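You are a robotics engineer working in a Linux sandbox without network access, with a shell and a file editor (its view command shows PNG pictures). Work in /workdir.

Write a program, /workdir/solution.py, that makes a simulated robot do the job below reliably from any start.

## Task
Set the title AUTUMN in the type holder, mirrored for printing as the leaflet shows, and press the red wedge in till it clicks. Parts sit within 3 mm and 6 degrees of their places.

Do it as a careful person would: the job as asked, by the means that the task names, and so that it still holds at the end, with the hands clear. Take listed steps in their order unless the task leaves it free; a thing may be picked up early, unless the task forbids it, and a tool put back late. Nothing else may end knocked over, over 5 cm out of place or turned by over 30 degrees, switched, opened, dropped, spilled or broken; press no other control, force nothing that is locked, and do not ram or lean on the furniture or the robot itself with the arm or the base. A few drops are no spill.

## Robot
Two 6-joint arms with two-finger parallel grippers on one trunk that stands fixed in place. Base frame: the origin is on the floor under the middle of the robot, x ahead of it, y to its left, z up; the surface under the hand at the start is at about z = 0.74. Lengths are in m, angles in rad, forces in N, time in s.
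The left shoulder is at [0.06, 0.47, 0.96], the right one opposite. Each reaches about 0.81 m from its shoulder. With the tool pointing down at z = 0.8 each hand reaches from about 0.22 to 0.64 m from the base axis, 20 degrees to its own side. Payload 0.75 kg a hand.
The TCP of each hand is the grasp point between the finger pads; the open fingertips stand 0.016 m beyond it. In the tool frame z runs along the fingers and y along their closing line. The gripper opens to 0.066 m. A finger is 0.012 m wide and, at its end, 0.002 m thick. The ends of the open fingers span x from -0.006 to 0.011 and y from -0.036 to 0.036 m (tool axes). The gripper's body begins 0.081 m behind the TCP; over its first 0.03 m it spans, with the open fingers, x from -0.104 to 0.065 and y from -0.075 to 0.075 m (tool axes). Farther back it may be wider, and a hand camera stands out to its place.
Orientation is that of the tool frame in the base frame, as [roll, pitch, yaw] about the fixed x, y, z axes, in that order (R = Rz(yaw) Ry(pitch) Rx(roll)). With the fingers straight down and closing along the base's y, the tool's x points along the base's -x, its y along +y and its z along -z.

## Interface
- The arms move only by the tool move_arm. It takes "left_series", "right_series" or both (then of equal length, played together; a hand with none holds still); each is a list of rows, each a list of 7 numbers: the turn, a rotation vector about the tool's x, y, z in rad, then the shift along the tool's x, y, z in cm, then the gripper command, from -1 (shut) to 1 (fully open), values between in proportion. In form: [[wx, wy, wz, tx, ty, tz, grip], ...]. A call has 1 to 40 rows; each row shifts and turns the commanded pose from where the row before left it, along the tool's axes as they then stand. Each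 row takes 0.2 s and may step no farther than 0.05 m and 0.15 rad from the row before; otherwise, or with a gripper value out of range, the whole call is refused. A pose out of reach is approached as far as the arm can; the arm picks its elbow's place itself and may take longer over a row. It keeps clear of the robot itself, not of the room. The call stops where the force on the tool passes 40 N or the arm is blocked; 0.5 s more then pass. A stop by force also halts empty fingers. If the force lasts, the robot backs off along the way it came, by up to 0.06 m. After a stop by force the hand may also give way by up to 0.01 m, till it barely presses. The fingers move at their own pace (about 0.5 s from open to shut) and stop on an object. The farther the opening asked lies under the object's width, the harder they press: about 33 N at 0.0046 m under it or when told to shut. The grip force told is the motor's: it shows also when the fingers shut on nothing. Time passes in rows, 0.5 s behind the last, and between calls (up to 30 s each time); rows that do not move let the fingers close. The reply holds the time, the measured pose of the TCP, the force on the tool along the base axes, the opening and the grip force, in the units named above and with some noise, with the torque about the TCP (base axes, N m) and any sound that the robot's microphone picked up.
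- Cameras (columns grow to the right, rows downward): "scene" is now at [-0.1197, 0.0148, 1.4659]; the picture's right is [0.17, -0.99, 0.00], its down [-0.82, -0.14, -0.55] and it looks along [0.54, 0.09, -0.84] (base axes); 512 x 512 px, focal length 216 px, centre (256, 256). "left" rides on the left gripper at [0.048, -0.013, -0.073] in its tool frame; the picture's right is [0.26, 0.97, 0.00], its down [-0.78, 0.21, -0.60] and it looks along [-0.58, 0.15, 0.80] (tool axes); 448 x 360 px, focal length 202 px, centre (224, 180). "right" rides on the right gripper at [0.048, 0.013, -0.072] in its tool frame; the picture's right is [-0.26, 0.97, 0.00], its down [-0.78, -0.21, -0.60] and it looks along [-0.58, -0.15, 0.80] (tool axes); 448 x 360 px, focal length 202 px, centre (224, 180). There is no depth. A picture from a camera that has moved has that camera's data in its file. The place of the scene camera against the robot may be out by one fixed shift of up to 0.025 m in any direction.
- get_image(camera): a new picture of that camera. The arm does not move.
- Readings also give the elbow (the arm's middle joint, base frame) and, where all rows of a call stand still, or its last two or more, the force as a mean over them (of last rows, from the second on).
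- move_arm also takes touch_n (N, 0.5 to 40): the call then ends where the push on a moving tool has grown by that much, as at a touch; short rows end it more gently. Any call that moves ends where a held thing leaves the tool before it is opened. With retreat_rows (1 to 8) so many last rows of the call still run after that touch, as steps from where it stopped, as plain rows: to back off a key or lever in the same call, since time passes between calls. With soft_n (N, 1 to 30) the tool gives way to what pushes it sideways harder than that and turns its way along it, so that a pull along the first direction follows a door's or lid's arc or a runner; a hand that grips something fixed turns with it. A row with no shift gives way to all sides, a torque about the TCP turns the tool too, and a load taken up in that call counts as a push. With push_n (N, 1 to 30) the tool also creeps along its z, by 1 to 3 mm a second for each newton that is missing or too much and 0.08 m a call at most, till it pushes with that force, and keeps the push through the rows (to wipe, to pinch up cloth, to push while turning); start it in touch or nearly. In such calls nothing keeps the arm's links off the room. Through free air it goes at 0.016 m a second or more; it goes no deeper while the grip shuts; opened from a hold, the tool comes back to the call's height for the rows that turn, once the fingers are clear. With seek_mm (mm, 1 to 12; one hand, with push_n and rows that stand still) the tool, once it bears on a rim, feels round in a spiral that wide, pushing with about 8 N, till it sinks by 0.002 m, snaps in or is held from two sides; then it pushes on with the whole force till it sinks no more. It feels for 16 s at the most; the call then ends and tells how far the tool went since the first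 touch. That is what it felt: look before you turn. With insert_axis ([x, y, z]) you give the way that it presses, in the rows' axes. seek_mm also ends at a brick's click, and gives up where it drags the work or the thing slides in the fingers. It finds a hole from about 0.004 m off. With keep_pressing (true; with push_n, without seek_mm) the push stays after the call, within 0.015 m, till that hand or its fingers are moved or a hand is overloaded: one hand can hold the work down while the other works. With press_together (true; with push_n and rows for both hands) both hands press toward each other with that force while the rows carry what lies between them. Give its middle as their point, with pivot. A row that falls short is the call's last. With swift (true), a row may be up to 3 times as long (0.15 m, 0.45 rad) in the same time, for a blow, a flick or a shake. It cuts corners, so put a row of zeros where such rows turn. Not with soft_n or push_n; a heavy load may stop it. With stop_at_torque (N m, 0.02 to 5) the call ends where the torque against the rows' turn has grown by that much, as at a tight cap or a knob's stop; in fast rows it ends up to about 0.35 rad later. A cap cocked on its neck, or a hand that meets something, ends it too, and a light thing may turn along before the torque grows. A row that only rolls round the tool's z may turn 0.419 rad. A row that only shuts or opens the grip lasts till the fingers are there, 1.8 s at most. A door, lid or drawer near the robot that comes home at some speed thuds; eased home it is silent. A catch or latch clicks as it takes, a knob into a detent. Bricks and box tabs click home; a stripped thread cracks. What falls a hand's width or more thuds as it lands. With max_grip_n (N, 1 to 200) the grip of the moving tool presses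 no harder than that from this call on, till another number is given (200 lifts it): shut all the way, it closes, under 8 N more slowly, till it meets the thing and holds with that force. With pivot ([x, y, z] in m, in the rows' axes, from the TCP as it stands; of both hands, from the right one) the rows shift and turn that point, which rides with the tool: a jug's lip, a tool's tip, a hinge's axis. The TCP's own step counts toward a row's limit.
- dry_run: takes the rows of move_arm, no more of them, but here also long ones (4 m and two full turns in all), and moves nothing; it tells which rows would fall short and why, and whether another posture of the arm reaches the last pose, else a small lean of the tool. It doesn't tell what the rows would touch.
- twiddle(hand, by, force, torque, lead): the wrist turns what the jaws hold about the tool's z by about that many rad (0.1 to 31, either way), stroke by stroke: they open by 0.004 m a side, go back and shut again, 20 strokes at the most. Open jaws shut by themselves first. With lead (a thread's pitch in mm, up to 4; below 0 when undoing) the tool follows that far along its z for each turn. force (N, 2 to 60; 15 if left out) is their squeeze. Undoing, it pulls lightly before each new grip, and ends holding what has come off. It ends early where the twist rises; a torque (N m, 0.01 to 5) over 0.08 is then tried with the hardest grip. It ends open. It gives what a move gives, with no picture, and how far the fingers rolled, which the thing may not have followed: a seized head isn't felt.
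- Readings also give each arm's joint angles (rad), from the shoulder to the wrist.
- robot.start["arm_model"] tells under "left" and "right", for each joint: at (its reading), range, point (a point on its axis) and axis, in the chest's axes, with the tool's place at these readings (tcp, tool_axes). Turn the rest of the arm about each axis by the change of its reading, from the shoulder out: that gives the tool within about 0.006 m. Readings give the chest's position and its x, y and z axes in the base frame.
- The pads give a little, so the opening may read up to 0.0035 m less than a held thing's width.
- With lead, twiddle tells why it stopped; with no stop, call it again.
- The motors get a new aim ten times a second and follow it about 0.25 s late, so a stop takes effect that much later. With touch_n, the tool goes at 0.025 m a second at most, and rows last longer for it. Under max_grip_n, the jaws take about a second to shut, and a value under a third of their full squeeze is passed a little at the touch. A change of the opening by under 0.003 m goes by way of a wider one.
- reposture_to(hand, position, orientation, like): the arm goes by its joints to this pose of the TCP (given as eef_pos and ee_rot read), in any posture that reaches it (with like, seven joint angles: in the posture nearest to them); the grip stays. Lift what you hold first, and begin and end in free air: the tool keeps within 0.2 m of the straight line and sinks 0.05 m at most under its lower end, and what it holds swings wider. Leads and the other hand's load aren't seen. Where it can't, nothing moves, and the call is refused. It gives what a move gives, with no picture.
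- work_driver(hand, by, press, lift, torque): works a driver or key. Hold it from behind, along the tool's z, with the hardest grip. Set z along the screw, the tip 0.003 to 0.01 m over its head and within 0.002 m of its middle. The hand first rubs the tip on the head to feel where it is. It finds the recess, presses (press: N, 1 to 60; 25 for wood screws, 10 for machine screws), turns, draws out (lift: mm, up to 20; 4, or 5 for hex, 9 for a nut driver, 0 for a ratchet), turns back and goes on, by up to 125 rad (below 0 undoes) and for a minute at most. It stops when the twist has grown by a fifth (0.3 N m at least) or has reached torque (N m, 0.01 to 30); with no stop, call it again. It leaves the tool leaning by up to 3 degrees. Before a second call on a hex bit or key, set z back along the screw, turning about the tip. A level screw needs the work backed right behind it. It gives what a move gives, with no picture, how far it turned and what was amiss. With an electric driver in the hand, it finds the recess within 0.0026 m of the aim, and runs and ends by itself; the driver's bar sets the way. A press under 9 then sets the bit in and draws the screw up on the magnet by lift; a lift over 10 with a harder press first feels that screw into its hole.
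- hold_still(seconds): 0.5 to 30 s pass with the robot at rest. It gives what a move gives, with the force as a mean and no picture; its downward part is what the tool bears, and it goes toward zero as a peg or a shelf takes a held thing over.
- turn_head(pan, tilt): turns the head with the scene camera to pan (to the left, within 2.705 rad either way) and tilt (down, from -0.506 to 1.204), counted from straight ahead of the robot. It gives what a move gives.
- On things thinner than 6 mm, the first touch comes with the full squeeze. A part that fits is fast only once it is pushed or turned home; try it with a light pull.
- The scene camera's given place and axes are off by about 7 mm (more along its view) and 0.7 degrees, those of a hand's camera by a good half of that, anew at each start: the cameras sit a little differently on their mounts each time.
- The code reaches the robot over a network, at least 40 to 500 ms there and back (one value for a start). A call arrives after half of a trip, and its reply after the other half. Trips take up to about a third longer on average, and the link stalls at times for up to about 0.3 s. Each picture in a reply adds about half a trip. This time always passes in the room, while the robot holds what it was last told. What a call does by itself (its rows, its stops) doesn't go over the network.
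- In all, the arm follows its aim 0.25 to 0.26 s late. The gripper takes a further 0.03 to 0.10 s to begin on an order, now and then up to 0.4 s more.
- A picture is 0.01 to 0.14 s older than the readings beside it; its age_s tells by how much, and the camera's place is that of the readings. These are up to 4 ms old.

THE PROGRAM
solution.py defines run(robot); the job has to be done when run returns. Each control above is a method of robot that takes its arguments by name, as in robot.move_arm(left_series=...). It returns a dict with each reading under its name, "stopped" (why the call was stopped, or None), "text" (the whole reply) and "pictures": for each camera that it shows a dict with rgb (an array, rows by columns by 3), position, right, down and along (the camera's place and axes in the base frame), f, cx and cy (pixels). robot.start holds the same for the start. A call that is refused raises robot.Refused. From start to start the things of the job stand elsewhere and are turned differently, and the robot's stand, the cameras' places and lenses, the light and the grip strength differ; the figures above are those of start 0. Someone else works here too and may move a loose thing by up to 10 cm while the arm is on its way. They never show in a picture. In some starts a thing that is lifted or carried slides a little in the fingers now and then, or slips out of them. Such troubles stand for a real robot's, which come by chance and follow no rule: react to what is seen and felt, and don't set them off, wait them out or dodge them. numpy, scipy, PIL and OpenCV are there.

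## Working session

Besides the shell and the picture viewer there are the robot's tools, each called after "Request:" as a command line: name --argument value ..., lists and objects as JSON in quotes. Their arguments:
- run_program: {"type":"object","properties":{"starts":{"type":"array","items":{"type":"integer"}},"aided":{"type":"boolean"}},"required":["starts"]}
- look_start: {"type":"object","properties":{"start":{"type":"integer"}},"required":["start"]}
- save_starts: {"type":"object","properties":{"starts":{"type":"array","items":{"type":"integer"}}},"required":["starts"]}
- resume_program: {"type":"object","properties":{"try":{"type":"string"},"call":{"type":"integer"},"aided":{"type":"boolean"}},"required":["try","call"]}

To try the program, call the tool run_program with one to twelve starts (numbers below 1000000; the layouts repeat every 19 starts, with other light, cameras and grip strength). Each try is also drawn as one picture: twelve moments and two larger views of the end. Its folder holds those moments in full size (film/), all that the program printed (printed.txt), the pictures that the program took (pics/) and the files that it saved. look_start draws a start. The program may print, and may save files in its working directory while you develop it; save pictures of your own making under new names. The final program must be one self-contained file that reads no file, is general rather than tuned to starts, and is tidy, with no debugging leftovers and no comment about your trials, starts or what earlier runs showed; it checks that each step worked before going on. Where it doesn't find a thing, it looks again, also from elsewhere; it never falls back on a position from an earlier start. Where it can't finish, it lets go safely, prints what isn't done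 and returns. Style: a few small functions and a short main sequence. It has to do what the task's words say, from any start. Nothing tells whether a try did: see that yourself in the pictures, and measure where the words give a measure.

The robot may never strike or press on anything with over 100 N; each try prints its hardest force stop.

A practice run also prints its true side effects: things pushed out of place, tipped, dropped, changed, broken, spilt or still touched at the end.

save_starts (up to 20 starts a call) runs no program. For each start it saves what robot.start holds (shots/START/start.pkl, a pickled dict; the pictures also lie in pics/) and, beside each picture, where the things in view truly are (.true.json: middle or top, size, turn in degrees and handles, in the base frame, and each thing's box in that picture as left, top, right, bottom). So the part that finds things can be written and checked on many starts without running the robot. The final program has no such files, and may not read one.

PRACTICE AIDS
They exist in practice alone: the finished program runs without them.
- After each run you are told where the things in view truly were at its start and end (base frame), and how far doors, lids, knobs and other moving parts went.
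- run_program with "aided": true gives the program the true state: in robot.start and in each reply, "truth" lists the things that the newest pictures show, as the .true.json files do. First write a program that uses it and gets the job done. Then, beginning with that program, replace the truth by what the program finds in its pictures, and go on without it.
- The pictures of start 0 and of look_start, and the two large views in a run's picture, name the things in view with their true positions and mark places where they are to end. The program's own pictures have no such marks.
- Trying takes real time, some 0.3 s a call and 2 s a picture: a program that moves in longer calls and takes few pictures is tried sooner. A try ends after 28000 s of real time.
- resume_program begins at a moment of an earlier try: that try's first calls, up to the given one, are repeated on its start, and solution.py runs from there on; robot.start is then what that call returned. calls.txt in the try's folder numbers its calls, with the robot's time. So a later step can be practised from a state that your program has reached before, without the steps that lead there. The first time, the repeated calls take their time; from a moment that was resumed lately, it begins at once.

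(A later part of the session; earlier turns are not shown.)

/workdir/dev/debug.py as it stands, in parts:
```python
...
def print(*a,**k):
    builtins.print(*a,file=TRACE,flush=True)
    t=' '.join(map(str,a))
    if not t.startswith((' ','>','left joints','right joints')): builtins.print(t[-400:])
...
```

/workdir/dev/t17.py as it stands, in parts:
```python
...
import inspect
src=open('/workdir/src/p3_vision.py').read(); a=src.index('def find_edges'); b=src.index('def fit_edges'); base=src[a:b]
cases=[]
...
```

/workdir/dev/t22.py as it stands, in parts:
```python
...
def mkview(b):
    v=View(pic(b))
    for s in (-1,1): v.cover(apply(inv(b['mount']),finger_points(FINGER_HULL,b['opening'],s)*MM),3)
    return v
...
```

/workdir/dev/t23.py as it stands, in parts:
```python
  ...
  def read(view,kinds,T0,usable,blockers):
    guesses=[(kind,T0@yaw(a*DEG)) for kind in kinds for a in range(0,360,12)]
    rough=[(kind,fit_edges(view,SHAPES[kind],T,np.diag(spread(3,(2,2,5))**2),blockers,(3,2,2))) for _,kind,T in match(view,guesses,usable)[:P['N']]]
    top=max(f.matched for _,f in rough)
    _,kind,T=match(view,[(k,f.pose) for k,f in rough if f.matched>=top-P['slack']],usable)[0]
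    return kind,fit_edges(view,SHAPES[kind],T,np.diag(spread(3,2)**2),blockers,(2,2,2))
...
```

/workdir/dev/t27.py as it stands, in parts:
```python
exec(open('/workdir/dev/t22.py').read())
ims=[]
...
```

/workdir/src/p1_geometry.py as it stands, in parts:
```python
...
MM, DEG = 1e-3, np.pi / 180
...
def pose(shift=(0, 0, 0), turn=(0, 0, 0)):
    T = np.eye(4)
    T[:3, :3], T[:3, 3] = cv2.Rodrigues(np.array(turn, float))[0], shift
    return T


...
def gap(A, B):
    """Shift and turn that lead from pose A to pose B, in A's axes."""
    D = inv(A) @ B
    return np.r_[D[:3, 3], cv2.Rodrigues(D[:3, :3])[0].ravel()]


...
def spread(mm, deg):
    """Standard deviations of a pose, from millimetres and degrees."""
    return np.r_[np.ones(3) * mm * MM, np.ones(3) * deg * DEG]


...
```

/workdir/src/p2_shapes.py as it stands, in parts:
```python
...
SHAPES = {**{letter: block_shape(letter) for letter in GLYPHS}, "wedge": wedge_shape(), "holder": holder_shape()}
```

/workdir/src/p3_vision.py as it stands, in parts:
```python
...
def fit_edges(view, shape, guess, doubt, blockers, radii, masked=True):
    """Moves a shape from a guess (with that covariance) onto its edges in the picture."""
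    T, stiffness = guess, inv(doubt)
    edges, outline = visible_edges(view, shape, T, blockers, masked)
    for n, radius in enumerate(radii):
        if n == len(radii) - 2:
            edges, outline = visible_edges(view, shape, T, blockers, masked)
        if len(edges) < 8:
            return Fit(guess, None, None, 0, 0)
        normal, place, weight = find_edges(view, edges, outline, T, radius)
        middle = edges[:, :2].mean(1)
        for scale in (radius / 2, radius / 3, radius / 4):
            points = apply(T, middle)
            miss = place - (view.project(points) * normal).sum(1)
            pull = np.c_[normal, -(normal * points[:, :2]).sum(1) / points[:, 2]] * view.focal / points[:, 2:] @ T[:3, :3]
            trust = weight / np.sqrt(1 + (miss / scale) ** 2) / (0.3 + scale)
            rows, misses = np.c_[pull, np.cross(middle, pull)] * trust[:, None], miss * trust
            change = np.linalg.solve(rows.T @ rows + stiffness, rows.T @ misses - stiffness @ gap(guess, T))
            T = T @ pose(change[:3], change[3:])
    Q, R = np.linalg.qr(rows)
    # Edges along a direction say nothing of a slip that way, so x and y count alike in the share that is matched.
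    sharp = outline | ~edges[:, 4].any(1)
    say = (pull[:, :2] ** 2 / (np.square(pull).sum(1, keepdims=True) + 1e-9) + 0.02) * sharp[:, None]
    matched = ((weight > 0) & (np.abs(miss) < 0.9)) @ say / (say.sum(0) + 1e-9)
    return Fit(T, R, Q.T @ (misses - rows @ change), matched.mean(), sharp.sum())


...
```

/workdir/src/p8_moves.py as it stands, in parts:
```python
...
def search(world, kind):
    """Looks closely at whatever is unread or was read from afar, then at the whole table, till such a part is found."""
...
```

View /workdir/pics/a.png

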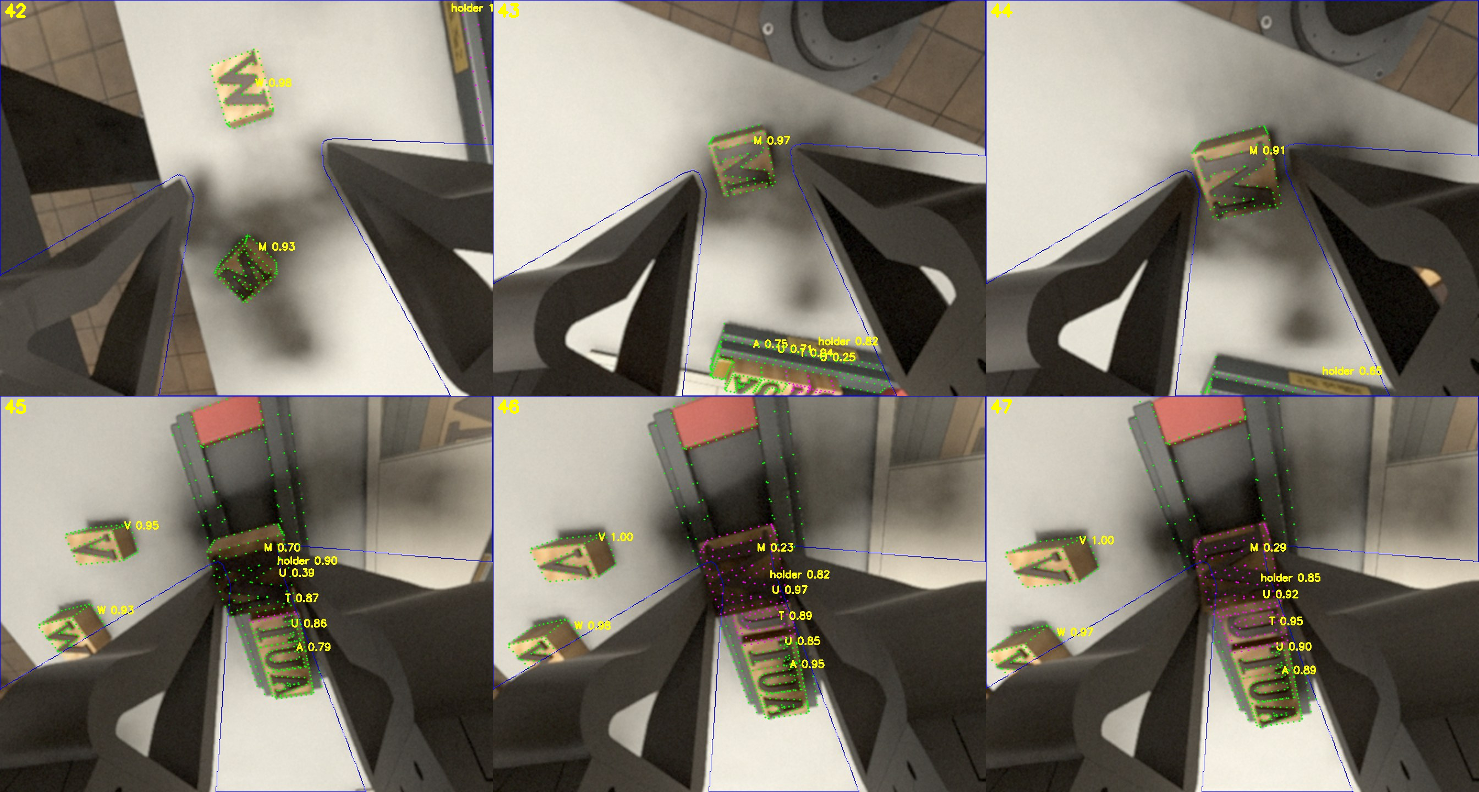

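```bash
cd /workdir; python - <<'EOF'
import re,glob,numpy as np
for f in sorted(glob.glob('runs/01[78]*/trace.txt')):
    s=open(f).read()
    ih=np.array([[float(x) for x in m.split()] for m in re.findall(r'in hand \[([^\]]*)\]',s)]).reshape(-1,6)
    # forces in settles during set
    F=[];on=False
    for l in s.split('\n'):
        if l.startswith('>'): on=l.startswith(('> set_part','> set_block','> pick','> put'))
        m=re.search(r'settle.*F \[(.*)\]',l)
        if m and on: F.append(float(m[1].split(',')[2]))
    h=np.array([float(x) for x in re.findall(r'holder\+([01]\.\d\d)',s)])
    print(f[5:-10],len(ih),'max in hand',np.abs(ih).max(0) if len(ih) else '','Fz pct',np.percentile(F,[5,50,95,99,100]).round(1) if F else '','holder',np.percentile(h,[5,20,50]).round(2), 'grips',' '.join(m[0][0]+m[1] for m in re.findall(r'> pick call \d+  \w+ (\w+) lean (-?\d+)',s)))
EOF
grep -A22 "> press_wedge" runs/018_start0/trace.txt | grep -v "follow ask" | cut -c1-200; grep -A32 "> press_wedge" runs/018_start10/trace.txt | grep -v "follow ask" | cut -c1-200
```

```text
017_start1 36 max in hand [2.  0.3 2.8 0.4 5.  0.5] Fz pct [-2.   2.1  3.6  4.2  4.3] holder [0.7  0.75 0.82] grips l0 r-10 r0 r0 r0 r-10 r0 l35 r-10
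017_start11 23 max in hand [1.8 0.2 1.6 1.  3.6 0.5] Fz pct [-0.1  2.6  4.4  7.1  8.5] holder [0.79 0.83 0.88] grips l-40 r10 l35 l-40 r-10 l-20 r10 l10 l-10 l-25
017_start12 25 max in hand [1.3 0.2 1.5 0.4 1.6 0.3] Fz pct [-3.   2.4  6.7 10.7 10.9] holder [0.73 0.8  0.85] grips l-20 r0 l10 l0 r0 l-10 r0 l-10 l0 l0
017_start14 21 max in hand [1.  0.4 1.1 0.8 2.4 0.9] Fz pct [0.1 2.1 4.2 6.6 6.7] holder [0.76 0.84 0.88] grips l-25 r10 l-30 l20 l-35 r0 r40 r30 l0 r-20 r20
017_start2 24 max in hand [1.9 0.2 3.3 0.6 2.2 0.3] Fz pct [ 0.4  2.3  6.1 10.1 10.9] holder [0.81 0.86 0.94] grips l0 l-20 r-10 r20 r25 l0 r-35 r-40 r-10 l-40 l30
017_start5 13 max in hand [3.2 0.1 0.7 0.5 5.9 0.2] Fz pct [0.5 2.1 4.4 5.  5.2] holder [0.8  0.83 0.92] grips l40 l30 r-10 r0 r0 r0 r0 r0 r0 l-35 r0 r0 r0 r0 r0 r0
018_start0 23 max in hand [1.1 0.2 2.5 0.6 3.2 0.6] Fz pct [-1.5  2.2  4.2  9.3 15.3] holder [0.83 0.89 0.94] grips l0 r10 r10 r0 r-20 r0 l-40 r35 l-20 l-10
018_start10 30 max in hand [2.  0.2 1.2 0.6 6.4 0.3] Fz pct [-0.4  2.3  6.6  9.3  9.6] holder [0.8  0.87 0.94] grips l0 l0 r-10 l0 r10 l25 r20 l10 r25 r40 r40 l25 l25 l-20
018_start13 21 max in hand [2.1 0.2 2.  0.5 6.  0.5] Fz pct [-0.1  2.4  3.4  5.2  5.3] holder [0.74 0.8  0.85] grips l10 l-10 l10 r30 r-30 r-20 r-10 l0 r0 r0
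018_start3 16 max in hand [1.8 0.5 2.6 0.7 2.4 0.6] Fz pct [ 0.4  2.  10.7 11.5 11.9] holder [0.76 0.84 0.88] grips r0 r10 r10 r0 r10 l-30 r10
018_start4 24 max in hand [3.4 0.2 1.4 0.5 6.2 0.5] Fz pct [0.4 2.  3.6 6.4 7.5] holder [0.83 0.87 0.92] grips l0 r10 l0 r10 r10 r10 l30 r25 l-20 l-10 l-10
018_start7 23 max in hand [1.7 0.3 1.1 0.8 2.4 0.6] Fz pct [-2.8  2.2  3.7  6.2  9. ] holder [0.82 0.85 0.92] grips l40 l40 r20 r20 r0 l10 l-10 l0 l0
018_start8 27 max in hand [1.4 0.2 3.2 0.7 2.6 0.8] Fz pct [-0.6  2.   3.8  6.2  6.5] holder [0.76 0.8  0.84] grips r-20 r0 r0 r10 l0 r0 r0 r0 r0 r0 l0 l0 r10
018_start9 6 max in hand [1.8 0.2 1.6 0.1 1.9 0.4] Fz pct [ 0.8  3.8 26.6 27.3 27.5] holder [0.66 0.75 0.9 ] grips r25 r25 r25 r10 r-20 r-10 r10
> press_wedge call 283  wedge
  look 59 call 285 l 0.2s N+0.99/68 wedge+0.81/28 T+1.00/43 U+0.94/54 M+0.96/71 holder+0.91/92 jump [-0.2 -0.2 0.3 0.1 0.2 -0.1]
> check_seat call 285  wedge 
    settle 2  from [3.8 0.9 19.8 0.3 0.2 0.6] to [0.1 0.4 -0.1 0.3 -0.1 -0.0] F [1.0, -1.8, 3.3]
    settle 1  from [0.1 0.4 3.0 0.3 -0.1 -0.0] to [-0.7 -0.4 0.6 0.3 0.0 0.0] F [1.0, -1.3, 2.9]
    settle 1 FAIL from [-0.7 -0.4 3.0 0.3 0.0 0.0] to [-0.4 -0.4 -1.3 0.4 -0.3 0.3] F [1.8, -2.5, 3.2]
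!! call 291 ['heard: snap']
    settle 1 FAIL from [-0.4 -0.4 3.0 0.4 -0.3 0.3] to [0.6 0.8 2.0 0.7 -0.6 -0.2] F [0.9, -2.0, 6.7]
   U [ 0.498 -0.055  0.754] yaw -90.5 clar 1400 in holder [46.7 0.0 14.4 0.1 -1.0 0.1]
   V [0.385 0.094 0.74 ] yaw -95.5 clar 1092 
   N [0.499 0.045 0.754] yaw -90.8 clar 1400 in holder [-53.8 0.2 14.5 -0.9 -1.0 -0.3]
   A [ 0.498 -0.079  0.754] yaw -90.5 clar 1400 in holder [70.7 -0.2 14.3 -0.2 0.3 0.0]
   wedge [0.5   0.068 0.756] yaw -90.0 clar 1400 in holder [-76.8 0.1 15.6 -0.2 1.6 0.5]
   W [0.33  0.032 0.74 ] yaw -86.2 clar 1400 
   T [ 0.499 -0.033  0.755] yaw -90.8 clar 1400 in holder [24.4 0.3 14.6 -0.1 -0.5 -0.3]
> press_wedge call 362  wedge
  look 77 call 364 l 0.2s N+0.96/68 wedge+0.69/28 T+0.87/33 U+0.99/54 M+0.90/74 holder+0.84/64 jump [0.0 -0.1 0.1 0.1 0.0 -0.1]
> check_seat call 364  wedge 
    settle 5  from [4.6 0.8 17.9 0.4 -0.3 0.4] to [0.7 0.1 -0.7 -0.7 0.4 0.3] F [-8.5, 10.1, 1.2]
    settle 1  from [0.7 0.1 3.0 -0.7 0.4 0.3] to [0.3 0.2 -0.3 -0.5 0.4 0.2] F [2.3, -1.8, 1.3]
    settle 1 FAIL from [0.3 0.2 3.0 -0.5 0.4 0.2] to [0.5 0.6 2.4 -0.3 0.2 0.3] F [3.4, -2.7, 1.8]
!! call 373 ['heard: snap']
    settle 1  from [0.5 0.6 3.0 -0.3 0.2 0.3] to [0.3 0.6 0.6 -0.0 0.4 -0.1] F [4.8, -6.4, 5.5]
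   V [0.433 0.101 0.74 ] yaw -95.0 clar 1400 
   N [0.513 0.035 0.754] yaw -89.1 clar 1400 in holder [-54.0 0.4 14.4 -0.4 -0.9 -0.3]
   U [ 0.515 -0.065  0.755] yaw -88.4 clar 1400 in holder [46.2 0.3 14.7 0.7 0.3 0.5]
   wedge [0.513 0.058 0.756] yaw -88.7 clar 1400 in holder [-76.8 0.3 15.6 0.2 0.1 0.1]
   W [0.378 0.038 0.74 ] yaw -85.8 clar 1400 
   T [ 0.515 -0.043  0.755] yaw -88.5 clar 1400 in holder [23.9 0.6 14.6 0.2 1.4 0.4]
   U [ 0.515 -0.021  0.755] yaw -88.7 clar 1355 in holder [2.1 0.7 14.6 0.3 -0.5 0.2]
   M [0.514 0.007 0.755] yaw -88.8 clar 1279 in holder [-25.8 0.4 14.7 -0.1 0.5 -0.0]
   A [ 0.516 -0.09   0.755] yaw -88.5 clar 1076 in holder [70.9 0.4 14.6 0.1 0.3 0.3]
   holder [ 0.514 -0.019  0.74 ] yaw -88.8 clar 0 
  left joints [-0.1  0.5 -0.7 -0.5 -1.4 -0.5] base [-6.8 5.3 3.4 0.0 0.1 0.0] tool [1.4 -0.1 1.5 0.0 -0.0 0.0] mount [0.8 -2.9 8.3 -0.0 0.2 -0.3]
  right joints [ 1.1  0.3 -0.5 -2.9 -0.9  1.3] base [-2.9 5.1 1.7 -0.0 0.1 0.0] tool [1.2 0.3 -0.3 0.1 0.0 0.0] mount [-0.7 2.4 -5.5 -0.1 0.0 -0.2]
latched True row AUTUMNw done: calls 376 looks 78 real 660s
```

```bash
cd /workdir; cat > dev/t29.py <<'EOF'
# share statistics of right and slid holder fits
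exec(open('/workdir/dev/t22.py').read())
src=open('/workdir/src/p3_vision.py').read().replace('matched.mean()','matched'); exec(src)
R={}
for b in B:
    v=mkview(b); C=inv(b['cam'])
    for k,T in b['things']:
        bl=[(SHAPES[k2],C@T2) for k2,T2 in b['things']+b['held'] if T2 is not T]; S=SHAPES[k]
        f0=fit_edges(v,S,C@T,np.diag(spread(1,0.6)**2),bl,(3,2,2,2))
        if f0.count<=20: continue
        kk=k if len(k)>1 else 'block'
        R.setdefault((kk,'true'),[]).append((*f0.matched,f0.count))
        for sh in ([(7,0),(-7,0),(20,0),(-20,0),(0,7),(0,-7),(25,7)] if k=='holder' else [(7,0),(0,-7)]):
            G=f0.pose@pose((sh[0]*MM,sh[1]*MM,0)); f=fit_edges(v,S,G,np.diag(spread(1.5,0.6)**2),bl,(5,4,3,2,2))
            if f.count>20 and norm(gap(f0.pose,f.pose)[:2])>4*MM: R.setdefault((kk,'x' if sh[1]==0 else 'y'),[]).append((*f.matched,f.count))
for k in sorted(R):
    r=np.array(R[k]); print(k,len(r),'| mean>', *['%.2f:%.2f'%(t,(r[:,:2].mean(1)>t).mean()) for t in (.6,.65,.7,.75)],'| min>',*['%.2f:%.2f'%(t,(r[:,:2].min(1)>t).mean()) for t in (.5,.55,.6,.65,.7)])
EOF
sed -n 1,12p dev/t22.py | cut -c1-200; python dev/t29.py
```

```text
# reading benchmark
exec(open('/workdir/dev/rep.py').read())
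B=pickle.load(open('dev/bench.pkl','rb')); rng=np.random.default_rng(0)
def mkview(b):
    v=View(pic(b))
    for s in (-1,1): v.cover(apply(inv(b['mount']),finger_points(FINGER_HULL,b['opening'],s)*MM),3)
    return v
def cases(step=1,off=0):
    for b in B[off::step]:
        v=mkview(b); C=inv(b['cam'])
        for k,T in b['things']:
            if k=='holder' or T[2,3]>0.741: continue
('block', 'true') 1963 | mean> 0.60:0.97 0.65:0.96 0.70:0.95 0.75:0.92 | min> 0.50:0.97 0.55:0.96 0.60:0.95 0.65:0.93 0.70:0.90
('block', 'x') 1638 | mean> 0.60:0.17 0.65:0.14 0.70:0.11 0.75:0.09 | min> 0.50:0.16 0.55:0.13 0.60:0.11 0.65:0.09 0.70:0.08
('block', 'y') 1202 | mean> 0.60:0.13 0.65:0.10 0.70:0.09 0.75:0.08 | min> 0.50:0.14 0.55:0.12 0.60:0.10 0.65:0.08 0.70:0.07
('holder', 'true') 436 | mean> 0.60:0.98 0.65:0.96 0.70:0.93 0.75:0.88 | min> 0.50:0.96 0.55:0.95 0.60:0.92 0.65:0.89 0.70:0.84
('holder', 'x') 1457 | mean> 0.60:0.40 0.65:0.32 0.70:0.26 0.75:0.22 | min> 0.50:0.33 0.55:0.29 0.60:0.25 0.65:0.23 0.70:0.20
('holder', 'y') 1270 | mean> 0.60:0.30 0.65:0.23 0.70:0.17 0.75:0.13 | min> 0.50:0.29 0.55:0.23 0.60:0.19 0.65:0.16 0.70:0.12
('wedge', 'true') 133 | mean> 0.60:1.00 0.65:0.99 0.70:0.98 0.75:0.95 | min> 0.50:0.98 0.55:0.96 0.60:0.96 0.65:0.92 0.70:0.88
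('wedge', 'x') 77 | mean> 0.60:0.12 0.65:0.10 0.70:0.10 0.75:0.10 | min> 0.50:0.12 0.55:0.12 0.60:0.12 0.65:0.10 0.70:0.10
('wedge', 'y') 106 | mean> 0.60:0.25 0.65:0.25 0.70:0.23 0.75:0.21 | min> 0.50:0.23 0.55:0.22 0.60:0.20 0.65:0.18 0.70:0.16
```

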